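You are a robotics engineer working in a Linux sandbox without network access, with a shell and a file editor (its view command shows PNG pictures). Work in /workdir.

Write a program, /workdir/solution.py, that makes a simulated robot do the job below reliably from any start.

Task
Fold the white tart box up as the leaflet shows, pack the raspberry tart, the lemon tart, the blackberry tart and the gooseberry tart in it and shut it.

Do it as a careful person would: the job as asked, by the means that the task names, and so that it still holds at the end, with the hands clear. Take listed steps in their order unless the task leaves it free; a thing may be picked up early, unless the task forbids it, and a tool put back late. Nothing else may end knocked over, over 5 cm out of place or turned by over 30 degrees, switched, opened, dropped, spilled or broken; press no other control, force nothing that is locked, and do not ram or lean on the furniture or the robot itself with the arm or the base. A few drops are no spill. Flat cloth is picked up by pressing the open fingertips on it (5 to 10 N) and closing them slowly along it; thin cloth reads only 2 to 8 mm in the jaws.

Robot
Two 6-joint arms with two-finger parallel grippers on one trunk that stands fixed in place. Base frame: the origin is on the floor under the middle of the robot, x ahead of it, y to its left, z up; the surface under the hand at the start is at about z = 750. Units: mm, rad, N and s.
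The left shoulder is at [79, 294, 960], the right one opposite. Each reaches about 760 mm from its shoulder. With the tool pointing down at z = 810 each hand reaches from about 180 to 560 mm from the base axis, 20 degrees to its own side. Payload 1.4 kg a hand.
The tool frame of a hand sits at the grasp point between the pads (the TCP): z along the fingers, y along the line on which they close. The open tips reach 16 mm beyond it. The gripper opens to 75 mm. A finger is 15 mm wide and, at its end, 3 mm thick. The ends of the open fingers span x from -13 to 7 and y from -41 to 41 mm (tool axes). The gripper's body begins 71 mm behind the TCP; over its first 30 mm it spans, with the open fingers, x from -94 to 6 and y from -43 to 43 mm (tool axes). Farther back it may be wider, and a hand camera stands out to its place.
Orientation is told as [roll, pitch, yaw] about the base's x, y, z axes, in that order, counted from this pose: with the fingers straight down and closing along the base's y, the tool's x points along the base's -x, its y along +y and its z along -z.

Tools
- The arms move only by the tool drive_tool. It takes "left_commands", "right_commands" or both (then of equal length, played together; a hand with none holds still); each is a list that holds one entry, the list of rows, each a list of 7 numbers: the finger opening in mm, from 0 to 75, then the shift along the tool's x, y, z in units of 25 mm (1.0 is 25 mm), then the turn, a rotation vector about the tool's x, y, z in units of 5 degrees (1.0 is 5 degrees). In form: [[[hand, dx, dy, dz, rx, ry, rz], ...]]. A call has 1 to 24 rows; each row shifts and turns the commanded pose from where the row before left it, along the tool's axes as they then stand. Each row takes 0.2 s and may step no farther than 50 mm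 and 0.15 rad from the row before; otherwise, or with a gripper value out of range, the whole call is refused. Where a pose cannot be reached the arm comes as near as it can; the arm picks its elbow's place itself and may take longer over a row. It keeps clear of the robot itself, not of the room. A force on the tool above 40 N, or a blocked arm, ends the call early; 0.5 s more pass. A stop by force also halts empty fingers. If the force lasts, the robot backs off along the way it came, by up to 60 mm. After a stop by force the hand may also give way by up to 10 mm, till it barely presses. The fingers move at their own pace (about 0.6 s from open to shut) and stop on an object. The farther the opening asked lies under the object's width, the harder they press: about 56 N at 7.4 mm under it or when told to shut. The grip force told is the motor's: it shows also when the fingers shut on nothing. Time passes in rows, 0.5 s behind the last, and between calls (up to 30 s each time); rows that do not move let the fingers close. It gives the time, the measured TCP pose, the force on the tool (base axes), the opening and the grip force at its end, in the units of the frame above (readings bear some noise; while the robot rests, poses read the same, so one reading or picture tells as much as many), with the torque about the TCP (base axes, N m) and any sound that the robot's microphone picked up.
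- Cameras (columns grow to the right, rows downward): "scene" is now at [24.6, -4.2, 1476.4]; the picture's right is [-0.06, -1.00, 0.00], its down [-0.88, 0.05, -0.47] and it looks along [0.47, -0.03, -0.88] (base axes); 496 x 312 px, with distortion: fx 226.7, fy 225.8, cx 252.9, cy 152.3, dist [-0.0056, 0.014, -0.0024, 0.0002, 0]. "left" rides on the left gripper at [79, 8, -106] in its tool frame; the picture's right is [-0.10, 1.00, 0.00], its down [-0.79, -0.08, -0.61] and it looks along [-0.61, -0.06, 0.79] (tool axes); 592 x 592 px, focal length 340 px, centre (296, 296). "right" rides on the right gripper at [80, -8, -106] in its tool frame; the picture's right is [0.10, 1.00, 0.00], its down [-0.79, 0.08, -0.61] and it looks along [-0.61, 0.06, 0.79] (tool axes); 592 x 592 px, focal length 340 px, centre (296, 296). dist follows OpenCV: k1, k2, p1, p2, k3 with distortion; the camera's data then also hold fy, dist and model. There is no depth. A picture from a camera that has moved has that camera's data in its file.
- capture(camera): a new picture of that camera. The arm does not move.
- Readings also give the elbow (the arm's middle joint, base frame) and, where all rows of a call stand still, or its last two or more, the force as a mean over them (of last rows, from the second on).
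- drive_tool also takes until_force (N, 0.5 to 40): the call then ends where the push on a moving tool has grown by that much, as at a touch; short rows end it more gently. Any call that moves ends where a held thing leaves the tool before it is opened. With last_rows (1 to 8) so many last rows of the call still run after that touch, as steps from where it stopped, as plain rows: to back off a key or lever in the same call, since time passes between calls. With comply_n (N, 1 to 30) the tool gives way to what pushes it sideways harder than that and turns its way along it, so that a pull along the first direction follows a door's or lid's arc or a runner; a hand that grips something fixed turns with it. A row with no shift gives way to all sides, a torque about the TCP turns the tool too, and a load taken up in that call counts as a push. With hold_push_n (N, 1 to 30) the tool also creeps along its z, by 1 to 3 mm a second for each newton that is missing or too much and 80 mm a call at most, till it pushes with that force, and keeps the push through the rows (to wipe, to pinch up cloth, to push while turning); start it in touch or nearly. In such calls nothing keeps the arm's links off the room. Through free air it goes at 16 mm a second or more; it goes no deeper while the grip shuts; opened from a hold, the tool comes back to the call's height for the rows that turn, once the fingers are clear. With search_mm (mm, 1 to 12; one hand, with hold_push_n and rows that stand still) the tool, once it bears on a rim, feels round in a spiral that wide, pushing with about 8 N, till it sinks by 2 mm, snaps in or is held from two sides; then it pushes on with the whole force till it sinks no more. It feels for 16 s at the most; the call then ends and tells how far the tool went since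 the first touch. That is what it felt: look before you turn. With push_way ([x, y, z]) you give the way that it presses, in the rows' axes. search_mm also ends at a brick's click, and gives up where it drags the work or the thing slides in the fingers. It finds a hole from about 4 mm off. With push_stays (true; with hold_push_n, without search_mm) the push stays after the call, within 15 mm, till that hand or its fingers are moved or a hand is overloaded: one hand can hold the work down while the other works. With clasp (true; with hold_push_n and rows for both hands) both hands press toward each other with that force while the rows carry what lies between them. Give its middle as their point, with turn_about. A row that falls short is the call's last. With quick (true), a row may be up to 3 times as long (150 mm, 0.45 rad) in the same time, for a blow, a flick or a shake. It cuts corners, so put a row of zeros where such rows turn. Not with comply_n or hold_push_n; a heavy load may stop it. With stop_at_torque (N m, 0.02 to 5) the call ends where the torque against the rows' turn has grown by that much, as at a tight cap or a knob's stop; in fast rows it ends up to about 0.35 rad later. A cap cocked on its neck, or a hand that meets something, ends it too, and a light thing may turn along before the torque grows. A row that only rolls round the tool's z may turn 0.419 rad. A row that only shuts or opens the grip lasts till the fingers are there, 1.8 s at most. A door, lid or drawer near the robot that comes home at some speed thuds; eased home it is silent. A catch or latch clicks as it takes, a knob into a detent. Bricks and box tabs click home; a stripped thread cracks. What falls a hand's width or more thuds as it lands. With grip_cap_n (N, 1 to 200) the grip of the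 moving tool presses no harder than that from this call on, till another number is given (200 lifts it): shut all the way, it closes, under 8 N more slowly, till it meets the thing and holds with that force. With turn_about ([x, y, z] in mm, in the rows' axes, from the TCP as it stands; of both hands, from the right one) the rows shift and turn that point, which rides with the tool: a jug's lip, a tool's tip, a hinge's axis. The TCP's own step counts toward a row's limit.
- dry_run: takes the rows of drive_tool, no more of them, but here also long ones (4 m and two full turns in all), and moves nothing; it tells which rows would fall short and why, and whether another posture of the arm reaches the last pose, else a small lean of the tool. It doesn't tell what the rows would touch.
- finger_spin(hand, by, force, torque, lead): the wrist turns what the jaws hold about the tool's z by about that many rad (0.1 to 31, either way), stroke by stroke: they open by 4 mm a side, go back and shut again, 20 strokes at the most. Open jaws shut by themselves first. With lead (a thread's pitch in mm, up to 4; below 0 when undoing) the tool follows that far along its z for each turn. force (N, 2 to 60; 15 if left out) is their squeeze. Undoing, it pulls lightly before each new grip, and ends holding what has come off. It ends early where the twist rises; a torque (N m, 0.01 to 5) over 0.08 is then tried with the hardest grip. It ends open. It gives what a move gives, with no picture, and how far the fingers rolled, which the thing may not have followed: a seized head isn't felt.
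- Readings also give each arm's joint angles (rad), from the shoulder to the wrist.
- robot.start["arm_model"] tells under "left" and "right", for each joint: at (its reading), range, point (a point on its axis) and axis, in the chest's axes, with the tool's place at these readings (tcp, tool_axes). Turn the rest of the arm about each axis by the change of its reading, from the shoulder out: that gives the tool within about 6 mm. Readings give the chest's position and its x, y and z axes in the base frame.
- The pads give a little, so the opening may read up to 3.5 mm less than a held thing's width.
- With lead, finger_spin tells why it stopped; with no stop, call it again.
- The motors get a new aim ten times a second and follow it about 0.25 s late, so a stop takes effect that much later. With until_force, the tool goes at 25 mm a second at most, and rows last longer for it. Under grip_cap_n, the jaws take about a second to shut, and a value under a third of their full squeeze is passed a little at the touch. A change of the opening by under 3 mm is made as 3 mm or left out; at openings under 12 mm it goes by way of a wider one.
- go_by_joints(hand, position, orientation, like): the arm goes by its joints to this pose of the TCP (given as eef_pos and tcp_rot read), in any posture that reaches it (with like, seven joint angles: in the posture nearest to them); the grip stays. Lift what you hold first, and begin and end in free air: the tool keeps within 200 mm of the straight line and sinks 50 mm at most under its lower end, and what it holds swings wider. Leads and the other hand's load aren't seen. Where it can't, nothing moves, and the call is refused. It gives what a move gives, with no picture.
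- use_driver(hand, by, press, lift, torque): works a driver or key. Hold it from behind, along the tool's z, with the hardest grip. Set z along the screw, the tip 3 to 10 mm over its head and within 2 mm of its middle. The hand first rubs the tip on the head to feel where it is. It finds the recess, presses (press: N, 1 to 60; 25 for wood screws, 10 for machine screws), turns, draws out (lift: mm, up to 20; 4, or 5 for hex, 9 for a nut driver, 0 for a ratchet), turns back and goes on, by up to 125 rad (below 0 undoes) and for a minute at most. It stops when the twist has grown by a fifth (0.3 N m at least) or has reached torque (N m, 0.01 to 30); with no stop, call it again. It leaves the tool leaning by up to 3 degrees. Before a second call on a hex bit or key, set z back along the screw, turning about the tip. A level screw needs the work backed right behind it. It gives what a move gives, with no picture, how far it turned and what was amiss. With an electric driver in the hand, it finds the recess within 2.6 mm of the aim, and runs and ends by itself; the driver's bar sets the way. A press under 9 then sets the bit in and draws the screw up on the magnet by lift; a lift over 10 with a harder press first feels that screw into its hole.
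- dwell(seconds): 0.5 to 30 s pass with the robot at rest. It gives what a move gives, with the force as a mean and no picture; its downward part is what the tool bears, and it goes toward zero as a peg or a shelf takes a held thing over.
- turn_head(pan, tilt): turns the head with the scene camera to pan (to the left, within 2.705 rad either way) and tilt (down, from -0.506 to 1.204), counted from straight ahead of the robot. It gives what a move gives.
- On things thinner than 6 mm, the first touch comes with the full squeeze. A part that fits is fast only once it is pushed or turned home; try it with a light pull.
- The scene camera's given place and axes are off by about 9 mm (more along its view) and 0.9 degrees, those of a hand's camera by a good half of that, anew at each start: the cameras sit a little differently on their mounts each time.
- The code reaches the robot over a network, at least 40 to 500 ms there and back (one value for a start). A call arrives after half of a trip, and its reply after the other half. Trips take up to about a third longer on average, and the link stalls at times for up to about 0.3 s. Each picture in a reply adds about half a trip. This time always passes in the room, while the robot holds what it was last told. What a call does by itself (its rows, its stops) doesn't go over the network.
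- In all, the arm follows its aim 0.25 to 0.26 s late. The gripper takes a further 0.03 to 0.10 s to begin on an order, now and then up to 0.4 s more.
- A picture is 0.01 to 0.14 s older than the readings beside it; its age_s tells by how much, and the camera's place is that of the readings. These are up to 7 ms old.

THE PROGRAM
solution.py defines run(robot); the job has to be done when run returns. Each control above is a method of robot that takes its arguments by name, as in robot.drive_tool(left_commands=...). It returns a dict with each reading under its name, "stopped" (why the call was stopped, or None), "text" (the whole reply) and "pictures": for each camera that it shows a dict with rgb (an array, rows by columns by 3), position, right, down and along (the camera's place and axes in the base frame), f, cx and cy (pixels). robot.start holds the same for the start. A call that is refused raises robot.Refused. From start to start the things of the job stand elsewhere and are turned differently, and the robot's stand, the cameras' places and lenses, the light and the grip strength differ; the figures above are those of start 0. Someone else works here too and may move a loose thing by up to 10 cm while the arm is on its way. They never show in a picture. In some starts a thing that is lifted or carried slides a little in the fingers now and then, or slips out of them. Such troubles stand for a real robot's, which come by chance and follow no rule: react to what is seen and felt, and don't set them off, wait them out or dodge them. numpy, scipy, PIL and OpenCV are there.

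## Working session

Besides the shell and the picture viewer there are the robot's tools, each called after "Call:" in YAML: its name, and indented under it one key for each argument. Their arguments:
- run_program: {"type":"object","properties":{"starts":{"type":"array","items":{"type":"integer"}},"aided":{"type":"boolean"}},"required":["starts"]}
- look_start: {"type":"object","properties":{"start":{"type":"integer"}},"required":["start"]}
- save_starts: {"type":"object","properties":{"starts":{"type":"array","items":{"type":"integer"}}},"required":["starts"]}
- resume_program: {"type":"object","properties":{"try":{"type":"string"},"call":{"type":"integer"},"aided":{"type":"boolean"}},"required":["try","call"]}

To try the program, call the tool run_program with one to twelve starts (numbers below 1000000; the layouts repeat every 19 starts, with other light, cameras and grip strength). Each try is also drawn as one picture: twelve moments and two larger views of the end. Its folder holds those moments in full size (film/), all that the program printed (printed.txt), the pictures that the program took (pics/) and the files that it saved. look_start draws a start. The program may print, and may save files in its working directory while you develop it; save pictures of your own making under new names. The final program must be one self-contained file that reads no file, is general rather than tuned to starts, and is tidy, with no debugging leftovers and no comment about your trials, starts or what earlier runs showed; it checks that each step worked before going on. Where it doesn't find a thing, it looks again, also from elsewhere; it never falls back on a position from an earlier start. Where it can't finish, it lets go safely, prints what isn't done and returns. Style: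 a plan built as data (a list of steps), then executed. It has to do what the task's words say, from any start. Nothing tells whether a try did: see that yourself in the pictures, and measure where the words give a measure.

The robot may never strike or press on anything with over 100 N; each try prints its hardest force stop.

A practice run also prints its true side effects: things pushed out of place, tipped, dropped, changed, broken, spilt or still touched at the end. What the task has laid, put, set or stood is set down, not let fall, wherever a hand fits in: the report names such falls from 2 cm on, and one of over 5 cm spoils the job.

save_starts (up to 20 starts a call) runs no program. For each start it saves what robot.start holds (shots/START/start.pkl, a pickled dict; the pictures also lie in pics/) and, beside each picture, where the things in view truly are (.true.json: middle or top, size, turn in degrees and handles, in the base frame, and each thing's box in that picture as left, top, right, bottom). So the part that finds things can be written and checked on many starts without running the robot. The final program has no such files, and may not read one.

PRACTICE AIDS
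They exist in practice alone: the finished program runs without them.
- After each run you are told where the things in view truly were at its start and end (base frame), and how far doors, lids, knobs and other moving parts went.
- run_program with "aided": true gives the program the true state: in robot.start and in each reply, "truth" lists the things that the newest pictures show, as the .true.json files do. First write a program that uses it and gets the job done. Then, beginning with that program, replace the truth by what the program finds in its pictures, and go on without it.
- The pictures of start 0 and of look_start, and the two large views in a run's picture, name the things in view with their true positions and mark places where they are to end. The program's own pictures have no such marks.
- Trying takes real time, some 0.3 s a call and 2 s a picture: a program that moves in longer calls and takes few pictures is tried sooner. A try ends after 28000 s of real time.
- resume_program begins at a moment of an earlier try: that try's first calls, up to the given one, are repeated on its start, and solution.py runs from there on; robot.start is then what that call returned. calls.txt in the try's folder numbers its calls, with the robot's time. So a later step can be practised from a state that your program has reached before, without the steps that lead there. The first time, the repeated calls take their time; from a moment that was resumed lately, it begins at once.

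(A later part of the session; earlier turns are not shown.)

```bash
cd /workdir; cat fin/2_card.py; cat devf.py; cat b.py
```

```text
# ---------------------------------------------------------------- the card
# The box frame has its origin on the table under the middle of the base, Y toward the double front wall and
# Z up; the far side is at +X. All measures are those of the flat blank.


def oblong(x0, x1, y0, y1):
    return [(x0, y0), (x1, y0), (x1, y1), (x0, y1)]


def edge_samples(polygon, step=4.0):
    """Points along a convex polygon in the middle of the card, and their normals out of it."""
    corners = np.c_[polygon, np.full(len(polygon), CARD / 2)]
    samples = []
    for a, b in zip(corners, np.roll(corners, -1, 0)):
        length = np.linalg.norm(b - a)
        if length >= 8:
            normal = np.cross(b - a, EZ) / length
            normal *= np.sign(normal @ (a - corners.mean(0)))
            shares = np.linspace(2, length - 2, max(2, int(length / step))) / length
            samples += [(a + (b - a) * share, normal) for share in shares]
    return np.array(samples)


def half_planes(polygon):
    """The edges of a convex polygon as eight rows (normal, distance), some of them twice."""
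    corners = np.array(polygon, float)
    normals = (np.roll(corners, -1, 0) - corners) @ [[0, -1], [1, 0]]
    normals /= np.linalg.norm(normals, axis=1)[:, None] * np.sign(normals[0] @ (corners[0] - corners.mean(0)))
    return np.resize(np.c_[normals, (normals * corners).sum(1)], (8, 3))


class Panel:
    """A stiff part of the card: the panel that it hangs on, the middle of its crease and the way out from it."""

    def __init__(self, parent, hinge, out, *pieces):
        self.parent, self.hinge, self.out = parent, np.r_[hinge, CARD / 2], np.r_[out, 0.0]
        self.axis, self.pieces = np.cross(self.out, EZ), [np.array(piece, float) for piece in pieces]
        self.length = max(((piece - hinge) @ out).max() for piece in self.pieces)
        self.samples = np.concatenate([edge_samples(piece) for piece in pieces])


def make_panels():
    front_ear = np.array([(89.5, 88), (134, 88), (134, 127), (124, 147.2), (89.5, 147.2)])
    back_ear = np.array([(89.5, -88), (134, -88), (134, -124), (124, -144.6), (89.5, -144.6)])
    wing = np.array([(81.5, -147), (90, -148.7), (97, -153), (110, -168), (123, -192), (123, -291), (81.5, -308.5)])
    inner_wall = [(-84, 147.3), (84, 147.3), (81.3, 193.6), (-81.3, 193.6)]
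    tabs = oblong(-62, -32.5, 193.6, 196.4), oblong(32.5, 62, 193.6, 196.4)
    panels = {
        "base": Panel(None, (0, 0), (0, 0), oblong(-86.5, 86.5, -91.7, 91.6)),
        "front wall": Panel("base", (0, 91.6), (0, 1), oblong(-86.5, 86.5, 91.6, 140.5)),
        "wall top": Panel("front wall", (0, 140.5), (0, 1), oblong(-84, 84, 140.5, 147.3)),
        "inner wall": Panel("wall top", (0, 147.3), (0, 1), inner_wall, *tabs),
        "back wall": Panel("base", (0, -91.7), (0, -1), oblong(-86.5, 86.5, -140.8, -91.7)),
        "lid": Panel("back wall", (0, -140.8), (0, -1), oblong(-81.5, 81.5, -314, -140.8)),
        "flap": Panel("lid", (0, -314), (0, -1), [(-76, -314), (76, -314), (66, -355), (-66, -355)]),
    }
    for name, x in (("far", 1), ("near", -1)):
        side = f"{name} side"
        panels[side] = Panel("base", (86.5 * x, 0), (x, 0), oblong(86.5 * x, 135.6 * x, -88, 88))
        panels[f"{name} front ear"] = Panel(side, (110 * x, 88), (0, 1), front_ear * [x, 1])
        panels[f"{name} back ear"] = Panel(side, (110 * x, -88), (0, -1), back_ear * [x, 1])
        panels[f"{name} wing"] = Panel("lid", (81.5 * x, -240), (x, 0), wing * [x, 1])
    return panels


PANELS = make_panels()
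SIDES, HINGES = ("far side", "near side"), ("back wall", "lid")
PIECES = [name for name, panel in PANELS.items() for _ in panel.pieces]
PIECE_EDGES = np.array([half_planes(piece) for panel in PANELS.values() for piece in panel.pieces])
OWNERS = np.array([name for name, panel in PANELS.items() for _ in panel.samples])


def family(name):
    """A panel and all that hang on it."""
    return [name] + [kin for child, panel in PANELS.items() if panel.parent == name for kin in family(child)]


def rest_after(angle):
    """The angle that a crease springs back to when it has been held at this one."""
    return max(0.0, 0.64 * (angle - 12))


class Shape:
    """The card with its creases at given angles in degrees."""

    def __init__(self, angles):
        self.angles = {name: float(angles.get(name, 0.0)) for name in PANELS}
        self.places = {"base": (np.eye(3), np.zeros(3))}
        for name, panel in PANELS.items():
            if panel.parent:
                rotation, shift = self.places[panel.parent]
                fold = about(panel.axis, self.angles[name])
                self.places[name] = rotation @ fold, rotation @ (panel.hinge - fold @ panel.hinge) + shift

    def __getitem__(self, name):
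        return self.angles[name]

    def but(self, changes):
        return Shape({**self.angles, **changes})

    def point(self, name, flat):
        """Where a point of the flat blank has got to."""
        rotation, shift = self.places[name]
        return np.asarray(flat, float) @ rotation.T + shift

    def shaded(self, eye):
        """The panels that turn a steep outer face to this point. In the table's light such a face may look like wood."""
        return [name for name, (rotation, shift) in self.places.items()
                if (eye - shift) @ rotation[:, 2] < 0 and rotation[2, 2] > -0.5 and name != "inner wall"]

    def solids(self, names):
        """The corners of the two faces of each piece of these panels."""
        for name in names:
            for piece in PANELS[name].pieces:
                yield [self.point(name, np.c_[piece, np.full(len(piece), z)]) for z in (0.0, CARD)]

    def edges(self):
        """For all edge samples: the point, the way out of the panel and the panel's normal."""
        parts = [(self.point(name, panel.samples[:, 0]), panel.samples[:, 1] @ self.places[name][0].T,
                  np.tile(self.places[name][0][:, 2], (len(panel.samples), 1))) for name, panel in PANELS.items()]
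        return [np.concatenate(part) for part in zip(*parts)]

    def motion(self, crease, points, owners):
        """How points of the card move for a degree more at a crease."""
        panel = PANELS[crease]
        way = np.cross(self.places[crease][0] @ panel.axis, points - self.point(crease, panel.hinge))
        return np.radians(way) * np.isin(owners, family(crease))[:, None]

    def gap(self, balls, skip=()):
        """The least distance of balls from the table and from the panels that are not skipped."""
        kept = [i for i, name in enumerate(PIECES) if name not in skip]
        rotations, shifts = map(np.array, zip(*(self.places[PIECES[i]] for i in kept)))
        local = (balls[..., None, :, :3] - shifts[:, None]) @ rotations
        edges = PIECE_EDGES[kept]
        beside = (local[..., :2] @ edges[..., :2].transpose(0, 2, 1) - edges[:, None, :, 2]).max(-1)
        apart = np.hypot(np.maximum(beside, 0), np.maximum(np.abs(local[..., 2] - CARD / 2) - CARD / 2, 0))
        return (np.minimum(apart.min(-2), balls[..., 2]) - balls[..., 3]).min(-1)
# ===== DEV HOOKS (not part of the final program)
import pickle, io, base64, builtins, time, traceback
builtins.DEVG = globals(); RESUME = FIRST = None; SPLIT = 0; TRIES = 9; UPTO = 99; DEV = {'n': 0, 'A': {}, 'B': None, 'T': {}, 'step': 0}
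np.set_printoptions(linewidth=200, suppress=True, precision=1)
SHORT = {'right side': 'NS', 'left side': 'FS', 'right front ear': 'NFe', 'left front ear': 'FFe', 'right back ear': 'NBe', 'left back ear': 'FBe',
         'front wall': 'FW', 'wall top': 'WT', 'inner wall': 'IW', 'back wall': 'BW', 'lid': 'LID', 'right lid wing': 'NW', 'left lid wing': 'FWg', 'lid flap': 'FL'}
MINE = {'NS': 'near side', 'FS': 'far side', 'NFe': 'near front ear', 'FFe': 'far front ear', 'NBe': 'near back ear', 'FBe': 'far back ear', 'FW': 'front wall', 'WT': 'wall top', 'IW': 'inner wall', 'BW': 'back wall', 'LID': 'lid', 'NW': 'near wing', 'FWg': 'far wing', 'FL': 'flap'}
INV = {v: k for k, v in MINE.items()}
def say(*a):
    with open('log.txt', 'a') as f: print(*a, file=f)
def I(v): return str(np.round(v).astype(int).tolist()).replace(' ', '')
def learn(r):
    for t in r.get('truth', []):
        n = t['name']
        if n == 'white tart box': DEV['B'] = t
        elif 'now' in t and n[15:] in SHORT: DEV['A'][SHORT[n[15:]]] = t['now']
        elif n.endswith(' tart') or 'sheet' in n: DEV['T'][n.split()[0]] = t
def tframe():
    b = DEV['B']; return b and Frame(b['centre'][0], b['centre'][1], b['yaw'] % 360 - 180)
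def tstate():
    b = DEV['B']
    return (f"B{I(tframe().values)}" + (f"z{b['centre'][2]:.0f}" if b['centre'][2] > 753 else '') + ' ' + ' '.join(f"{k}{v:.0f}" for k, v in sorted(DEV['A'].items()) if abs(v) >= 1.5)) if b else ''
def dump(o):
    with open('rec.pkl', 'ab') as f: pickle.dump(o, f)
_call = Rig.call
def call(self, control, **kw):
    _call(self, control, **kw); DEV['n'] += 1; r = self.reply; learn(r)
    dump(dict(n=DEV['n'], control=control, r={k: v for k, v in r.items() if k != 'pictures'}))
    extra = [l for l in r['text'].split('\n') if 'heard' in l or 'out of reach' in l]
    if r['stopped'] or extra: say(f"!#{DEV['n']}", (r['stopped'] or '')[:110], *extra)
    if control == 'dwell': say(f" #{DEV['n']} dwell", tstate())
Rig.call = call
_go = Rig.go
def go(self, hand, *a, **kw):
    if SPLIT and len(a) > 1 and kw.get('speed', 99) <= SPLIT:
        for p in a[:-1]: go(self, hand, p, **{**kw, 'rest': 0})
        a = a[-1:]
    try: _go(self, hand, *a, **kw)
    finally:
        r = self.reply; g, w = self.goal(hand), self.where(hand)
        say(f" #{DEV['n']} {hand[0]} g{I(g.tip)} e{I(w.tip - g.tip)} w{w.width:.1f} G{r[hand + '_gripper_force']:.0f} F{I(np.array(r[hand + '_contact_force']) @ self.box.rotation)}", tstate())
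Rig.go = go
Rig.note_gap = lambda self, hand, gap: gap < 0.7 and say('! travel share', hand, round(gap, 2))
_view = Rig.view
def view(self, camera):
    v = _view(self, camera); DEV['view'] = v
    dump(dict(n=DEV['n'], control='view', camera=camera, png=cv2.imencode('.png', v.rgb)[1], focal=v.focal, centre=v.centre, pose=v.pose, hidden=np.packbits(v.hidden), backed=np.packbits(v.backed),
              usual=self.tints.get(camera), box=self.box.values, angles=self.shape.angles, B=DEV['B'], A=dict(DEV['A']), T=dict(DEV['T']), step=DEV['step']))
    return v
Rig.view = view
_locate = locate
def locate(view, box, shape, reach, swing, unsure):
    dump(dict(n=DEV['n'], control='locate', args=(reach, swing, unsure)))
    try: f = _locate(view, box, shape, reach, swing, unsure)
    except Trouble: say(f"? #{DEV['n']} locate failed r{reach}", tstate()); raise
    t = tframe()
    say(f"= #{DEV['n']} {'scene' if view.size[0] < 500 else 'hand'} r{reach} share{f.share:.2f} len{f.length:.0f} moved{I(f.box.values - box.values)}", f"err{I(f.box.values - t.values)} cam{I(f.pose[0] - view.pose[0])}" if t else I(f.box.values),
        *[f"{INV[k]}={f.shape[k]:.0f}/{DEV['A'].get(INV[k], -99):.0f}" for k in INV if k in unsure or (t and abs(f.shape[k] - DEV['A'].get(INV[k], f.shape[k])) > 6)])
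    return f
locate.__globals__['locate'] = locate
def traced(name, text):
    f = globals()[name]
    def g(*a, **k):
        t = time.process_time(); o = f(*a, **k); t = time.process_time() - t
        say(f"* {name}", text(o, *a, **k), f"{t:.0f}s" if t > 3 else ''); return o
    globals()[name] = g
def otext(rig, o):
    d = o.detail; d = d[0] if isinstance(d, tuple) else d; d = getattr(d, 'grip', d)
    return f"{o.hand} comfort{rig.comfort([rig.box], [o])[0, 0]:.0f} cost{o.cost:.0f} " + (f"{d.name} al{d.along:.0f} lean{d.lean:.0f} f{d.flip}" if isinstance(d, Grip) else f"z{I(o.poses[-1].rotation[:, 2] * 100)} x{I(o.poses[-1].rotation[:, 0] * 100)} at{I(o.poses[-1].tip)}")
traced('choose', lambda o, rig, *a: otext(rig, o))
traced('take_side_to', lambda o, rig, *a: otext(rig, o))
traced('best_route', lambda o, rig, *a: otext(rig, o))
traced('best_place', lambda o, rig, demands, hint, *a: f"{I(rig.box.values)}->{I(o.values)} hint{hint} worth{I([rig.worth([o], d).max() for d in demands])} space{free_space(rig, [o], ON_TABLE)[0]:.0f}")
traced('fit_errors', lambda o, arms, guess: f"moved{I(o.values - guess.values)} " + (f"err{(o.values - tframe().values).round(1)} " if DEV['B'] else '') + ' '.join(f"{a.hand} n{len(a.sightings)} rms{np.sqrt(np.mean(a.misfits(a.errors, o)[15:] ** 2)):.1f} tips{a.tips is not None}" for a in arms))
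traced('find_tarts', lambda o, rig, v: ' '.join(f"{k[0]}{I(p[:2] - DEV['T'][k]['centre'][:2]) if k in DEV['T'] else I(p[:2])}" for k, p in rig.tarts.items()) + f" sheet{rig.sheet is not None and I(rig.sheet.values)}")
traced('spot_tarts', lambda o, rig, hand, near: ' '.join(f"{k[0]}{I(p[:2])}" + (f"/{I(tframe().local(DEV['T'][k]['centre']))}" if k in DEV['T'] else '') for k, p in o.items()))
_CLS = {k: v for k, v in globals().items() if isinstance(v, type) and v.__module__ == Rig.__module__}
class _P(pickle.Pickler):
    def persistent_id(s, o): return 'robot' if o is DEV.get('robot') else None
    def reducer_override(s, o):
        if isinstance(o, type) and _CLS.get(o.__name__) is o: return eval, (f"__import__('builtins').DEVG['_CLS']['{o.__name__}']",)
        return NotImplemented
def checkpoint(rig, i):
    import zlib
    r = copy(rig); r.reply = {k: v for k, v in rig.reply.items() if k != 'pictures'}; r.last_views = {}
    for h, v in rig.last_views.items():
        v = copy(v); v.rgb = v.tint = v.tone = None; v.dark = v.backed = v.hidden; r.last_views[h] = v
    f = io.BytesIO(); _P(f).dump((r, {k: v for k, v in DEV.items() if k not in ('robot', 'view')}))
    open(f"ck_{i:02d}_{DEV['n']}.pkl", 'wb').write(zlib.compress(f.getvalue()))
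_carry_out = carry_out
def carry_out(rig, step):
    i = DEV['step'] = PLAN0.index(step); checkpoint(rig, i); say(f"== {i} {step.name} #{DEV['n']} t{rig.reply['t']:.0f}", tstate())
    return _carry_out(rig, step)
_recover = recover
def recover(rig, step):
    DEV['f'] = DEV.get('f', 0) + 1
    if DEV['f'] >= TRIES: raise KeyError('enough')
    return _recover(rig, step)
_print = print
def print(*a, **k):
    if 'file' not in k: say('!!', *a)
    _print(*a, **k)
_run, _Rig, PLAN0 = run, Rig, list(PLAN)
def run(robot):
    import zlib
    DEV['robot'] = robot; learn(robot.start); g = globals(); first = 0
    if RESUME:
        class U(pickle.Unpickler):
            def persistent_load(s, pid): return robot
        rig, d = U(io.BytesIO(zlib.decompress(base64.b64decode(RESUME)))).load(); DEV.update(d); rig.sheet = Frame(*rig.sheet[:2], 0) if isinstance(rig.sheet, np.ndarray) else rig.sheet; rig.__dict__.setdefault('other_shapes', []); rig.__dict__.setdefault('locked', HEMMED if rig.clicks >= 2 else {}); first = d['step'] if FIRST is None else FIRST; rig.sheet is None or rig.sort_things()
    else: rig = Rig(robot)
    PLAN[:] = PLAN0[first:UPTO]; g['Rig'] = lambda r: rig
    try: _run(robot)
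    except KeyError as e: say('!! CRASH', '' if 'enough' in str(e) else traceback.format_exc()[-900:])
    except Exception: say('!! CRASH', traceback.format_exc()[-900:])
    finally: g['Rig'] = _Rig
    if UPTO < len(PLAN0): DEV['step'] = UPTO; checkpoint(rig, UPTO)
    say(f"== end #{DEV['n']} t{rig.reply['t']:.0f}", tstate())
_see_lid = see_lid
def see_lid(rig):
    _see_lid(rig); say('* see_lid', I([rig.shape[k] for k in (*HINGES, 'flap')]), tstate())
"""b.py [final] [upto=N] [RUN STEP]: builds solution.py from fin/ (+ dev hooks, + checkpoint)"""
import sys,glob,base64
A=sys.argv[1:]; s='\n\n'.join(open(f).read() for f in sorted(glob.glob('fin/[0-9]*.py')))
if 'final' not in A:
    s+='\n\n'+open('devf.py').read()
    for a in [a for a in A if '=' in a]: s+="\n"+a.upper()+"\n"; A.remove(a)
    if A:
        f=sorted(glob.glob('runs/'+A[0].replace('/','_start')+('' if '/' in A[0] else '*')+f'/ck_{int(A[1]):02d}_*.pkl'))[-1]; print(f)
        s+=f"\nRESUME={base64.b64encode(open(f,'rb').read())!r}\n"
open('solution.py','w').write(s); compile(s,'s','exec')
```

```bash
cd /workdir; ./S 118/48 20 | ./C | head -70; echo; ./S 118/46 20 | ./C | head -50
```

```text
== 20 shut the lid #522 t1386 B[393,-85,-1] BW31 FL58 LID-2
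* choose left comfort22 cost4 at[0,96,34] 
* choose right comfort67 cost0 at[0,-97,40] 
 #523 r g[-163,-327,180] e[0,1,-1] w74.6 G0 F[3,-1,1] B[393,-85,-1] BW31 FL58 LID-2
 #524 l g[0,111,64] e[-1,2,-2] w0.0 G41 F[-5,1,2] B[393,-85,-1] BW31 FL58 LID-2
 #525 l g[0,96,34] e[-1,-1,0] w0.0 G42 F[-4,2,4] B[393,-85,-1] BW31 FL58 LID-2
 #526 r g[-32,-313,93] e[-3,1,-1] w0.0 G40 F[-1,2,3] B[393,-85,-1] BW31 FL58 LID-2
 #528 r g[-10,-64,200] e[1,-1,-1] w0.0 G41 F[-2,-2,-2] B[393,-85,-1] BW31 FL58 LID13
 #529 r g[-12,-27,164] e[0,-1,-2] w0.0 G40 F[-1,-1,5] B[392,-78,-2] BW31 FL58 LID30
 #530 r g[-14,-15,121] e[0,0,-1] w0.0 G41 F[-2,-2,4] B[392,-78,-2] BW90 FL58 LID48
 #531 r g[-16,-12,95] e[0,1,1] w0.0 G41 F[0,-2,4] B[392,-78,-2] BW90 FL58 LID62
 #532 l g[0,141,54] e[3,-1,-2] w0.0 G42 F[2,0,-2] B[392,-78,-2] BW90 FL58 LID62
 #533 l g[0,78,149] e[-4,-2,1] w73.9 G0 F[-5,5,-2] B[392,-78,-2] BW90 FL58 LID62
 #534 l g[0,78,109] e[-2,0,0] w73.9 G0 F[-1,0,3] B[392,-78,-2] BW90 FL58 LID66
 #535 r g[-16,-42,125] e[1,0,0] w0.0 G41 F[-1,1,-4] B[392,-78,-2] BW90 FL58 LID66
 #537 r g[0,-132,70] e[-1,0,-1] w49.6 G0 F[-6,2,0] B[392,-78,-2] BW90 FL58 LID66
 #538 r g[0,-97,40] e[-1,-1,-2] w49.6 G0 F[-4,-1,2] B[392,-78,-2] BW90 FL58 LID66
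 #540 l g[0,28,94] e[-2,3,1] w62.7 G2 F[-4,15,6] B[392,-79,-2] BW85 FL115 LID72
 #541 l g[0,37,56] e[-2,-3,3] w63.0 G5 F[3,8,10] B[393,-82,-3]z760 BW87 FL114 LID90 NW97
 #542 l g[0,48,55] e[1,-18,12] w75.0 G0 F[-2,10,18] B[394,-85,-3]z761 BW87 FL104 LID88 NW97
 #543 r g[0,-132,70] e[0,0,-2] w49.6 G0 F[0,1,-2] B[394,-86,-3]z766 BW87 FL105 LID91 NW97
 #544 l g[0,48,105] e[-1,0,-2] w75.0 G0 F[1,-1,-3] B[390,-70,-2] BW85 FL81 LID72 NW97
 #545 l g[-176,473,180] e[1,0,-1] w75.0 G0 F[3,1,0] B[391,-69,-2] BW50 FL67 LID54 NW97
 #546 r g[-163,-327,180] e[0,0,-1] w75.0 G0 F[3,0,0] B[391,-69,-2] BW50 FL67 LID54 NW97
 #548 r g[-177,-71,205] e[-1,-2,-3] w75.0 G0 F[1,0,2] B[391,-69,-2] BW50 FL67 LID54 NW97
= #549 hand r45 share0.87 len1412 moved[24,1,0] err[38,5,1] cam[0,0,-2] BW=47/50 LID=56/54 FL=58/67
* see_lid [47,56,58] B[391,-69,-2] BW50 FL67 LID54 NW97
!! shut the lid: the flap is not inside the front wall
 #550 r g[-202,-73,201] e[1,-2,-3] w75.0 G0 F[1,2,1] B[391,-69,-2] BW50 FL67 LID54 NW97
 #551 r g[-225,-73,266] e[1,1,-2] w75.0 G0 F[0,-4,-2] B[391,-69,-2] BW50 FL67 LID54 NW97
 #553 r g[-192,-341,180] e[-1,0,-1] w75.0 G0 F[0,1,1] B[391,-69,-2] BW50 FL67 LID54 NW97
 #555 r g[-177,-71,205] e[0,-2,-3] w75.0 G0 F[1,-1,1] B[391,-69,-2] BW50 FL67 LID54 NW97
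= #556 hand r45 share0.93 len1444 moved[-6,-1,0] err[7,4,1] cam[0,0,-1] BW=48/50 LID=56/54 FL=58/67
 #557 r g[-160,-339,180] e[-1,0,-2] w75.0 G0 F[-3,3,-2] B[391,-69,-2] BW50 FL67 LID54 NW97
 #558 l g[-54,27,223] e[-2,1,-1] w75.0 G0 F[-5,6,-2] B[391,-69,-2] BW50 FL67 LID54 NW97
? #559 locate failed r45 B[391,-69,-2] BW50 FL67 LID54 NW97
 #560 l g[0,41,223] e[0,0,0] w75.0 G0 F[-7,4,-3] B[391,-69,-2] BW50 FL67 LID54 NW97
? #561 locate failed r45 B[391,-69,-2] BW50 FL67 LID54 NW97
 #562 l g[-180,461,180] e[0,-1,-2] w75.0 G0 F[3,0,0] B[391,-69,-2] BW50 FL67 LID54 NW97
= #563 scene r140 share0.92 len2320 moved[6,3,0] err[13,7,0] cam[0,0,0] NW=36/97 FWg=101/99 FL=59/67
* best_place [404,-62,-2]->[365,-170,-12] hint(410, -170, 12) worth[2] space-5 
* choose right comfort14 cost1 near side al0 lean20 f-1 
 #565 r g[-87,19,88] e[0,1,-3] w56.0 G0 F[-5,-6,0] B[391,-69,-2] BW50 FL67 LID54 NW97
= #566 hand r25 share0.91 len296 moved[-5,-1,1] err[8,6,1] cam[0,0,0] NW=36/97 FL=58/67
 #567 r g[-87,0,36] e[0,-2,-2] w56.0 G0 F[0,1,2] B[391,-69,-2] BW50 FL67 LID54 NW97
 #568 r g[-86,0,36] e[0,-1,-4] w2.1 G57 F[-4,-5,2] B[395,-69,-2] BW50 FL67 LID54 NW97
 #569 r g[-117,-91,36] e[1,0,-4] w2.1 G57 F[4,5,0] B[360,-173,-12] BW50 FL67 LID54 NW97
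 #570 r g[-88,0,36] e[-1,-2,-3] w2.1 G57 F[3,4,-2] B[357,-176,-13] BW50 FL67 LID54 NW97
 #571 r g[-90,19,88] e[1,2,-5] w40.2 G0 F[1,1,-2] B[357,-176,-13] BW50 FL67 LID54 NW97
 #572 r g[-177,0,191] e[-1,-1,-4] w75.0 G0 F[1,2,1] B[357,-176,-13] BW50 FL67 LID54 NW97
= #573 hand r45 share0.92 len1084 moved[7,-4,0] err[15,2,1] cam[0,0,0] NW=36/97 FL=58/67
* choose right comfort8 cost4 near wing al5 lean-60 f-1 
 #574 r g[-118,-64,169] e[-1,-4,-1] w72.0 G0 F[-1,0,2] B[357,-176,-13] BW50 FL67 LID54 NW97
= #575 hand r25 share0.78 len304 moved[-6,2,0] err[9,4,2] cam[0,0,0] NW=36/97 FL=58/67
 #576 r g[-96,-91,127] e[-2,-3,-2] w72.0 G0 F[0,0,2] B[357,-177,-13] BW48 FL67 LID53
 #577 r g[-96,-91,127] e[0,-2,-3] w0.0 G42 F[0,0,1] B[357,-177,-13] BW41 FL67 LID46 NW90
!! shut the lid: the near wing is not in the jaws
 #578 r g[-96,-93,124] e[-1,-1,-3] w59.5 G0 F[1,0,1] B[357,-177,-13] BW41 FL67 LID46 NW90
 #579 r g[-114,-70,183] e[-1,0,-5] w59.5 G0 F[0,1,-2] B[357,-177,-13] BW41 FL67 LID46 NW90
 #581 r g[-88,-251,180] e[-2,0,-2] w74.6 G0 F[1,0,1] B[357,-177,-13] BW41 FL67 LID46 NW90
 #584 r g[-184,-71,190] e[-1,-3,-2] w74.6 G0 F[1,1,2] B[357,-177,-13] BW41 FL67 LID46 NW90
= #585 hand r45 share0.95 len644 moved[13,-5,0] err[14,1,1] cam[0,0,2] BW=38/41 LID=33/46 NW=36/90 FL=58/67
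* choose left comfort61 cost3 at[0,96,34] 
* choose right comfort45 cost0 at[0,-97,40] 
 #587 r g[-92,-248,180] e[-2,1,-1] w74.6 G0 F[0,1,2] B[357,-177,-13] BW41 FL67 LID46 NW90
 #588 l g[0,111,64] e[-2,1,-2] w49.9 G0 F[-5,2,2] B[357,-177,-13] BW41 FL67 LID46 NW90
 #589 l g[0,96,34] e[-1,1,0] w49.9 G0 F[-6,3,2] B[356,-177,-13] BW41 FL67 LID46 NW90
 #590 r g[-21,-241,189] e[-4,1,-2] w0.0 G44 F[1,-4,-1] B[356,-178,-13] BW41 FL67 LID46 NW90
 #592 r g[-10,-11,180] e[4,2,5] w0.0 G44 F[-1,-7,9] B[364,-174,-11]z757 BW50 FL67 FWg102 LID62 NW90
 #593 r g[-12,-20,160] e[10,7,14] w0.0 G44 F[-3,-6,16] B[368,-172,-10] BW50 FL67 FWg103 LID61 NW88

== 20 shut the lid #613 t1870 B[405,-88,-7] BW31 FL58 LID-2 NW89
* choose left comfort48 cost4 at[0,96,34] 
* choose right comfort81 cost0 at[0,-97,40] 
 #614 r g[-134,-326,180] e[0,2,-2] w74.5 G0 F[4,-1,1] B[405,-88,-7] BW31 FL58 LID-2 NW89
 #615 l g[0,111,64] e[-4,4,-3] w0.0 G42 F[-6,1,1] B[405,-88,-7] BW31 FL58 LID-2 NW89
 #616 l g[0,96,34] e[-2,-1,-3] w0.0 G42 F[-4,0,2] B[405,-88,-7] BW31 FL58 LID-2 NW89
 #617 r g[-21,-320,94] e[-5,3,1] w0.0 G45 F[0,-4,-1] B[405,-88,-7] BW31 FL58 LID-2 NW89
 #619 r g[-10,-64,200] e[0,-2,2] w0.0 G45 F[1,-1,0] B[405,-88,-7] BW31 FL58 LID10 NW89
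 #620 r g[-12,-27,164] e[-3,0,0] w0.0 G46 F[0,-3,2] B[405,-87,-8] BW31 FL58 LID30 NW89
 #621 r g[-14,-15,121] e[-2,1,1] w0.0 G45 F[0,-1,4] B[405,-87,-8] BW90 FL58 LID48 NW89
 #622 r g[-16,-12,95] e[-1,2,1] w0.0 G45 F[-2,-1,5] B[405,-87,-8] BW90 FL58 LID62 NW89
 #623 l g[0,141,54] e[0,1,-4] w0.0 G42 F[-1,0,-2] B[405,-87,-8] BW90 FL58 LID62 NW89
 #624 l g[0,78,149] e[-1,-3,-2] w74.0 G0 F[-6,6,-1] B[405,-87,-8] BW90 FL58 LID62 NW89
 #625 l g[0,78,109] e[-1,0,-3] w74.0 G0 F[-3,3,2] B[405,-87,-8] BW90 FL58 LID66 NW89
 #626 r g[-16,-42,125] e[6,0,0] w0.0 G45 F[-1,1,-4] B[405,-87,-8] BW90 FL58 LID66 NW89
 #627 r g[0,-132,70] e[-1,1,0] w49.5 G0 F[-4,1,1] B[405,-87,-8] BW90 FL58 LID66 NW89
 #628 r g[0,-97,40] e[-1,1,-1] w49.5 G0 F[-4,-1,1] B[405,-87,-8] BW90 FL58 LID66 NW89
 #630 l g[0,28,94] e[-4,4,-2] w62.5 G2 F[-5,14,5] B[405,-87,-7] BW85 FL115 LID72 NW89
 #631 l g[0,39,56] e[-3,-3,0] w63.1 G6 F[5,7,8] B[405,-89,-8]z758 BW87 FL114 LID90 NW88
 #632 l g[0,50,55] e[0,-7,0] w73.0 G0 F[-6,6,1] B[406,-93,-8] BW89 FL90 LID90 NW88
 #633 r g[0,-132,70] e[-1,0,-1] w49.5 G0 F[3,1,-2] B[406,-92,-8] BW89 FL90 LID90 NW88
 #634 l g[0,50,105] e[1,-2,-1] w72.9 G0 F[-3,4,-2] B[406,-92,-8] BW88 FL88 LID91 NW88
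 #635 l g[-230,468,180] e[-3,-1,-6] w72.9 G0 F[3,2,0] B[406,-92,-8] BW88 FL88 FWg97 LID91 NW88
 #636 r g[-134,-326,180] e[1,2,-2] w75.0 G0 F[2,0,-1] B[406,-92,-8] BW88 FL88 FWg97 LID91 NW88
 #638 r g[-108,-62,150] e[-4,0,0] w75.0 G0 F[1,0,0] B[406,-92,-8] BW88 FL88 FWg97 LID91 NW88
= #639 hand r45 share0.91 len1176 moved[-3,-1,0] err[-11,-4,1] cam[0,0,-3] BW=91/88 LID=88/91 NW=95/88
* see_lid [91,88,92] B[406,-92,-8] BW88 FL88 FWg97 LID91 NW88
* choose right comfort35 cost0 at[0,58,51] 
 #640 r g[0,58,111] e[0,1,1] w0.0 G45 F[-7,-5,0] B[406,-92,-8] BW88 FL88 FWg97 LID91 NW88
 #641 r g[0,58,51] e[-2,0,1] w0.0 G45 F[0,-2,3] B[406,-92,-8] BW88 FL88 FWg97 LID92 NW88
 #642 r g[0,58,51] e[-1,0,-2] w0.0 G45 F[-1,0,2] B[406,-92,-8] BW88 FL86 FWg97 LID94 NW88
 #643 r g[0,58,65] e[-2,0,-2] w0.0 G45 F[0,0,-3] B[406,-92,-8] BW88 FL86 FWg97 LID94 NW88
 #644 r g[0,58,111] e[3,2,-2] w0.0 G44 F[0,0,-3] B[406,-92,-8] BW88 FL86 FWg97 LID94 NW88
 #645 r g[-125,-323,180] e[-3,2,-1] w74.5 G0 F[1,0,1] B[406,-92,-8] BW88 FL86 FWg97 LID94 NW88
 #647 r g[-108,-62,150] e[-4,-1,-1] w74.5 G0 F[2,2,1] B[406,-92,-8] BW88 FL86 FWg97 LID94 NW88
= #648 hand r45 share0.88 len1164 moved[1,6,0] err[-9,3,1] cam[0,0,-4] BW=87/88 LID=93/94 NW=95/88
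* see_lid [87,93,92] B[406,-92,-8] BW88 FL86 FWg97 LID94 NW88
!! The box is folded, packed and shut.
 #649 r g[-128,-329,180] e[-1,1,-1] w74.5 G0 F[0,0,1] B[406,-92,-8] BW88 FL86 FWg97 LID94 NW88
```

```bash
cd /workdir; cat fin/5_arm.py
```

```text
# ---------------------------------------------------------------- the arms


class Arm:
    """One arm: its command, and the errors between what its motors read and where it truly is."""

    # Joint offsets, sag of three joints per N m, turn and shift of the camera on its mount.
    PRIOR = np.r_[np.zeros(6), 0.0012, 0.0016, 0.0065, np.zeros(6)]
    SPREAD = np.r_[np.full(6, 0.035), 0.0007, 0.0007, 0.002, np.full(3, 0.007), np.full(3, 4.0)]
    TIP_CORNER = np.array([5.9, 1.7, 15.7])

    def __init__(self, start, hand):
        self.hand, self.chain, self.errors = hand, Chain(start, hand), self.PRIOR.copy()
        (position, rotation), (eye, axes) = read_pose(start, hand), View(start["pictures"][hand]).pose
        self.mount = rotation.T @ (eye - position), rotation.T @ axes
        self.sightings, self.tips = [], None
        self.offset, self.cap, self.holding = np.zeros(3), 200, False
        self.take_over(start, start[hand + "_width"])

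    def take_over(self, reply, width):
        """Goes on from where the hand is."""
        self.q = self.sent = self.joints(reply)
        self.lead, self.trim, self.goal = np.zeros(6), np.zeros(3), self.pose_at(self.q, width)

    def joints(self, reply):
        q = np.array(reply[self.hand + "_joint angles"])[Chain.JOINTS]
        exact = self.chain.inverse(*read_pose(reply, self.hand), q)
        return q if exact is None else exact

    def bend(self, weight, errors):
        return errors[:6] + np.r_[0, errors[6:9], 0, 0] * weight

    def true_pose(self, q):
        return self.chain.forward(q + self.bend(self.chain.weight(q), self.errors))[:2]

    def pose_at(self, q, width):
        position, rotation = self.true_pose(q)
        return Pose(WORLD.local(position + rotation @ TIP), rotation, width)

    def camera_on(self, position, rotation, errors):
        return position + rotation @ (self.mount[0] + errors[12:]), rotation @ self.mount[1] @ turn(errors[9:12])

    def solve(self, pose, q=None):
        """The motor angles (near q) that truly put the finger tips at this pose, or None."""
        position = WORLD.world(pose.tip) - pose.rotation @ TIP
        first = self.chain.postures(position, pose.rotation) if q is None else q + self.errors[:6]
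        true = self.chain.inverse(position, pose.rotation, first)
        return None if true is None else true - self.bend(self.chain.weight(true - self.errors[:6]), self.errors)

    def balls(self, q, width):
        """The hand, wrist and forearm (the last seven) as balls in the base frame, for one posture or many."""
        position, rotation, points, _ = self.chain.forward(q + self.errors[:6])
        hand = hand_balls(width)
        shares = np.linspace(0, 1, 7)[:, None]
        centres = np.concatenate([hand[:, :3] @ np.swapaxes(rotation, -1, -2) + position[..., None, :],
                                  points[..., 4:5, :], points[..., 3:5, :].mean(-2, keepdims=True),
                                  points[..., 2:3, :] * shares + points[..., 3:4, :] * (1 - shares)], -2)
        radii = np.broadcast_to(np.r_[hand[:, 3], np.full(9, 42.0)][:, None], centres.shape[:-1] + (1,))
        return np.concatenate([centres, radii], -1)

    def cover(self, q, width):
        """Balls that cover all of the arm in a picture."""
        points = self.chain.forward(q + self.errors[:6])[2]
        links = np.r_[np.linspace(points[1], points[2], 8), np.linspace(points[2], points[3], 10)]
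        return np.r_[self.balls(q, width) + [0, 0, 0, 9], np.c_[links, np.r_[np.full(8, 70), np.linspace(75, 52, 10)]]]

    def rows_for(self, poses):
        """For each pose of the base frame the row of drive_tool and the arm's state after it."""
        q, lead, sent, rows = self.q, self.lead, self.sent, []
        for pose in poses:
            before, q = q, self.solve(pose.but(shift=self.trim), q)
            if q is None:
                raise Trouble(f"the {self.hand} hand cannot reach far enough")
            lead = np.clip(lead + 2 * (q - before), -Chain.FRICTION, Chain.FRICTION)
            command = q + lead + self.chain.effort(q, pose.push) * (Chain.GIVE + Chain.HIDDEN_GIVE)
            command = np.clip(command, self.chain.limits[:, 0] + 0.035, self.chain.limits[:, 1] - 0.035)
            step = self.chain.step(sent, command)
            count = int(max(np.linalg.norm(step[:3]) / 46, np.linalg.norm(step[3:]) / 0.143)) + 1
            for part in np.linspace(sent, command, count + 1)[1:]:
                row = np.r_[np.clip(pose.width, 0, 75), self.chain.step(sent, part) / np.repeat([25, np.radians(5)], 3)]
                rows.append((row.tolist(), (q, lead, part, pose)))
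                sent = part
        return rows

    def add_sighting(self, q, fit):
        covariance = fit.covariance[3:, 3:] + np.diag(np.repeat([0.003, 0.8], 3) ** 2)
        whiten = np.linalg.inv(np.linalg.cholesky(covariance))
        self.sightings.append((q, self.chain.weight(q), fit.box, *fit.pose, whiten))

    def misfits(self, errors, box):
        """All sightings of the flat blank and of the finger tips against the model, in standard deviations."""
        parts = [(errors - self.PRIOR) / self.SPREAD]
        for q, weight, seen, eye, axes, whiten in self.sightings:
            position, rotation = self.camera_on(*self.chain.forward(q + self.bend(weight, errors))[:2], errors)
            rotation = seen.rotation @ box.rotation.T @ rotation
            parts.append(whiten @ np.r_[rotvec(rotation @ axes.T), seen.world(box.local(position)) - eye])
        if self.tips:
            lens, pixels, width = self.tips
            corners = np.array([(self.TIP_CORNER + EY * width / 2) * [1, side, 1] for side in (-1, 1)])
            parts.append((project(corners, self.camera_on(np.zeros(3), np.eye(3), errors), *lens) - pixels).ravel())
        return np.concatenate(parts)


def fit_errors(arms, guess):
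    """Fits both arms' errors and the blank's place to all sightings; gives that place."""
    spread = np.array([10.0, 10.0, 1.7])

    def misfits(x):
        parts = [arm.misfits(errors, Frame(*x[30:])) for arm, errors in zip(arms, x[:30].reshape(2, -1))]
        return np.concatenate(parts + [(x[30:] - guess.values) / spread])

    first = np.concatenate([arm.errors for arm in arms] + [guess.values])
    scale = np.r_[Arm.SPREAD, Arm.SPREAD, spread]
    x = least_squares(misfits, first, x_scale=scale, loss="soft_l1", f_scale=2.0, max_nfev=20).x
    for arm, errors in zip(arms, x[:30].reshape(2, -1)):
        arm.errors = errors
        arm.goal = arm.pose_at(arm.q, arm.goal.width)
    return Frame(*x[30:])


def body_gap(balls):
    """How far balls are from the robot's platform and from the arms' feet."""
    x, y, z, radius = np.moveaxis(balls, -1, 0)
    platform = np.hypot(np.maximum(x - 146, 0), np.maximum(z - 835, 0))
    foot = np.hypot(np.maximum(np.hypot(x - 60, np.abs(y) - 300) - 40, 0), np.maximum(z - 990, 0))
    return (np.minimum(platform, foot) - radius).min(-1)
```

```bash
cd /workdir; cat t_why.py; cat ld.py; ./S 118/44 13 | ./C | head -40
```

```text
from ld import *
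def parts(rig,place,o):
    arm=rig.arms[o.hand]
    tips=np.array([p.tip for p in o.poses]); R=place.rotation@np.array([p.rotation for p in o.poses])
    pos=place.world(tips)-R@TIP; q=arm.chain.postures(pos,R)-arm.errors[:6]
    bulk=np.tile(BULK,(len(tips),1,1)); bulk[...,-6:,1]+=np.multiply.outer([p.width for p in o.poses],[-0.5,0.5]*3)
    true,read=placed(bulk,pos,R),placed(bulk,*arm.chain.forward(q)[:2])
    return 2*np.degrees(arm.chain.room(q)),rig.room.gap(true)-15,body_gap(read)-BODY_MARGIN,q
def zx(p): return f"z{np.round(p.rotation[:,2]*100).astype(int)} x{np.round(p.rotation[:,0]*100).astype(int)}"
if __name__=='__main__':
    rig=rig_of(sys.argv[1],int(sys.argv[2])); D=lid_demands(rig)[int(sys.argv[3])]; print(rig.shape['back wall'],rig.shape['lid'],np.degrees(rig.arms['right'].chain.limits).T)
    for pl in sys.argv[4:]:
        p=Frame(*eval(pl)); w=rig.worth([p],D)[0]; print(pl)
        for i in np.argsort(-w)[:3]:
            a,b,c,q=parts(rig,p,D[i]); print(' ',round(w[i]),zx(D[i].poses[1]),'\n    J',a.round(),'R',b.round(),'B',c.round(),'q',np.degrees(q[a.argmin()]).round())
import glob,pickle,json,time,sys
for f in sorted(glob.glob('/workdir/fin/[0-9]*.py')): exec(compile(open(f).read(),f,'exec'))
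np.set_printoptions(linewidth=200,suppress=True,precision=1)
def start_of(s): return pickle.load(open(f'/workdir/shots/{s}/start.pkl','rb'))
def truth_of(s): return {t['name']:t for cam in ('right','left','scene') for t in json.load(open(f'/workdir/shots/{s}/pics/000_{cam}.true.json'))['things']}
def mont(t,n,f='/workdir/v/a.png'):
    t=t+[t[0]*0]*(-len(t)%n); cv2.imwrite(f,np.vstack([np.hstack(t[i:i+n]) for i in range(0,len(t),n)]))
def rig_of(run,step):
    import zlib,io,builtins
    g=globals(); g['_CLS']={k:v for k,v in g.items() if isinstance(v,type)}; builtins.DEVG=g
    class U(pickle.Unpickler):
        def persistent_load(s,pid): return None
    r=U(io.BytesIO(zlib.decompress(open(sorted(glob.glob('/workdir/runs/'+run.replace('/','_start')+('' if '/' in run else '*')+f'/ck_{step:02d}_*.pkl'))[-1],'rb').read()))).load()[0]
    r.__dict__.setdefault('locked',HEMMED if r.clicks>=2 else {}); r.sheet is None or r.sort_things(); return r
def recs(run):
    f=open(sorted(glob.glob('/workdir/runs/'+run.replace('/','_start')+('' if '/' in run else '*')+'/rec.pkl'))[-1],'rb')
    while True:
        try: yield pickle.load(f)
        except EOFError: break
def view_of(o):
    rgb=cv2.imdecode(o['png'],1); e,a=o['pose']
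    v=View(dict(f=o['focal'],cx=o['centre'][0],cy=o['centre'][1],rgb=rgb,position=e,right=a[:,0],down=a[:,1],along=a[:,2]))
    un=lambda b:np.unpackbits(b)[:rgb.shape[0]*rgb.shape[1]].reshape(rgb.shape[:2])>0
    v.hidden=un(o['hidden']); v.backed=un(o['backed']); v.back=lambda f:None; v.grade(None,o['usual']); del v.back
    return v
== 13 fold the flap in #457 t1368 B[392,-171,-7] BW32 FWg88 LID2 NW86
* best_place [389,-171,-6]->[389,-171,-6] hint(410, -130, 0) worth[18] space-3 
* choose right comfort28 cost2 flap al0 lean48 f1 
 #459 r g[-41,-323,153] e[-5,4,0] w71.8 G0 F[-1,0,1] B[392,-171,-7] BW32 FWg88 LID2 NW86
? #460 locate failed r25 B[392,-171,-7] BW32 FWg88 LID2 NW86
!! fold the flap in: the box is not where it should be
 #461 r g[-46,-319,153] e[-2,1,-1] w74.8 G0 F[1,-2,-2] B[392,-171,-7] BW32 FWg88 LID2 NW86
 #462 r g[-79,-345,195] e[-1,-3,-4] w74.8 G0 F[0,1,-2] B[392,-171,-7] BW32 FWg88 LID2 NW86
 #463 r g[-134,-244,180] e[-5,1,-2] w74.8 G0 F[-1,0,2] B[392,-171,-7] BW32 FWg88 LID2 NW86
= #464 scene r140 share0.94 len1820 moved[-1,-1,0] err[-4,-1,1] cam[0,0,0] FL=60/1
 #465 r g[-26,-183,223] e[-1,1,0] w74.8 G0 F[-5,0,-2] B[392,-171,-7] BW32 FWg88 LID2 NW86
= #466 hand r20 share1.00 len1468 moved[4,4,-1] err[-1,3,0] cam[0,0,3] FL=57/1
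```

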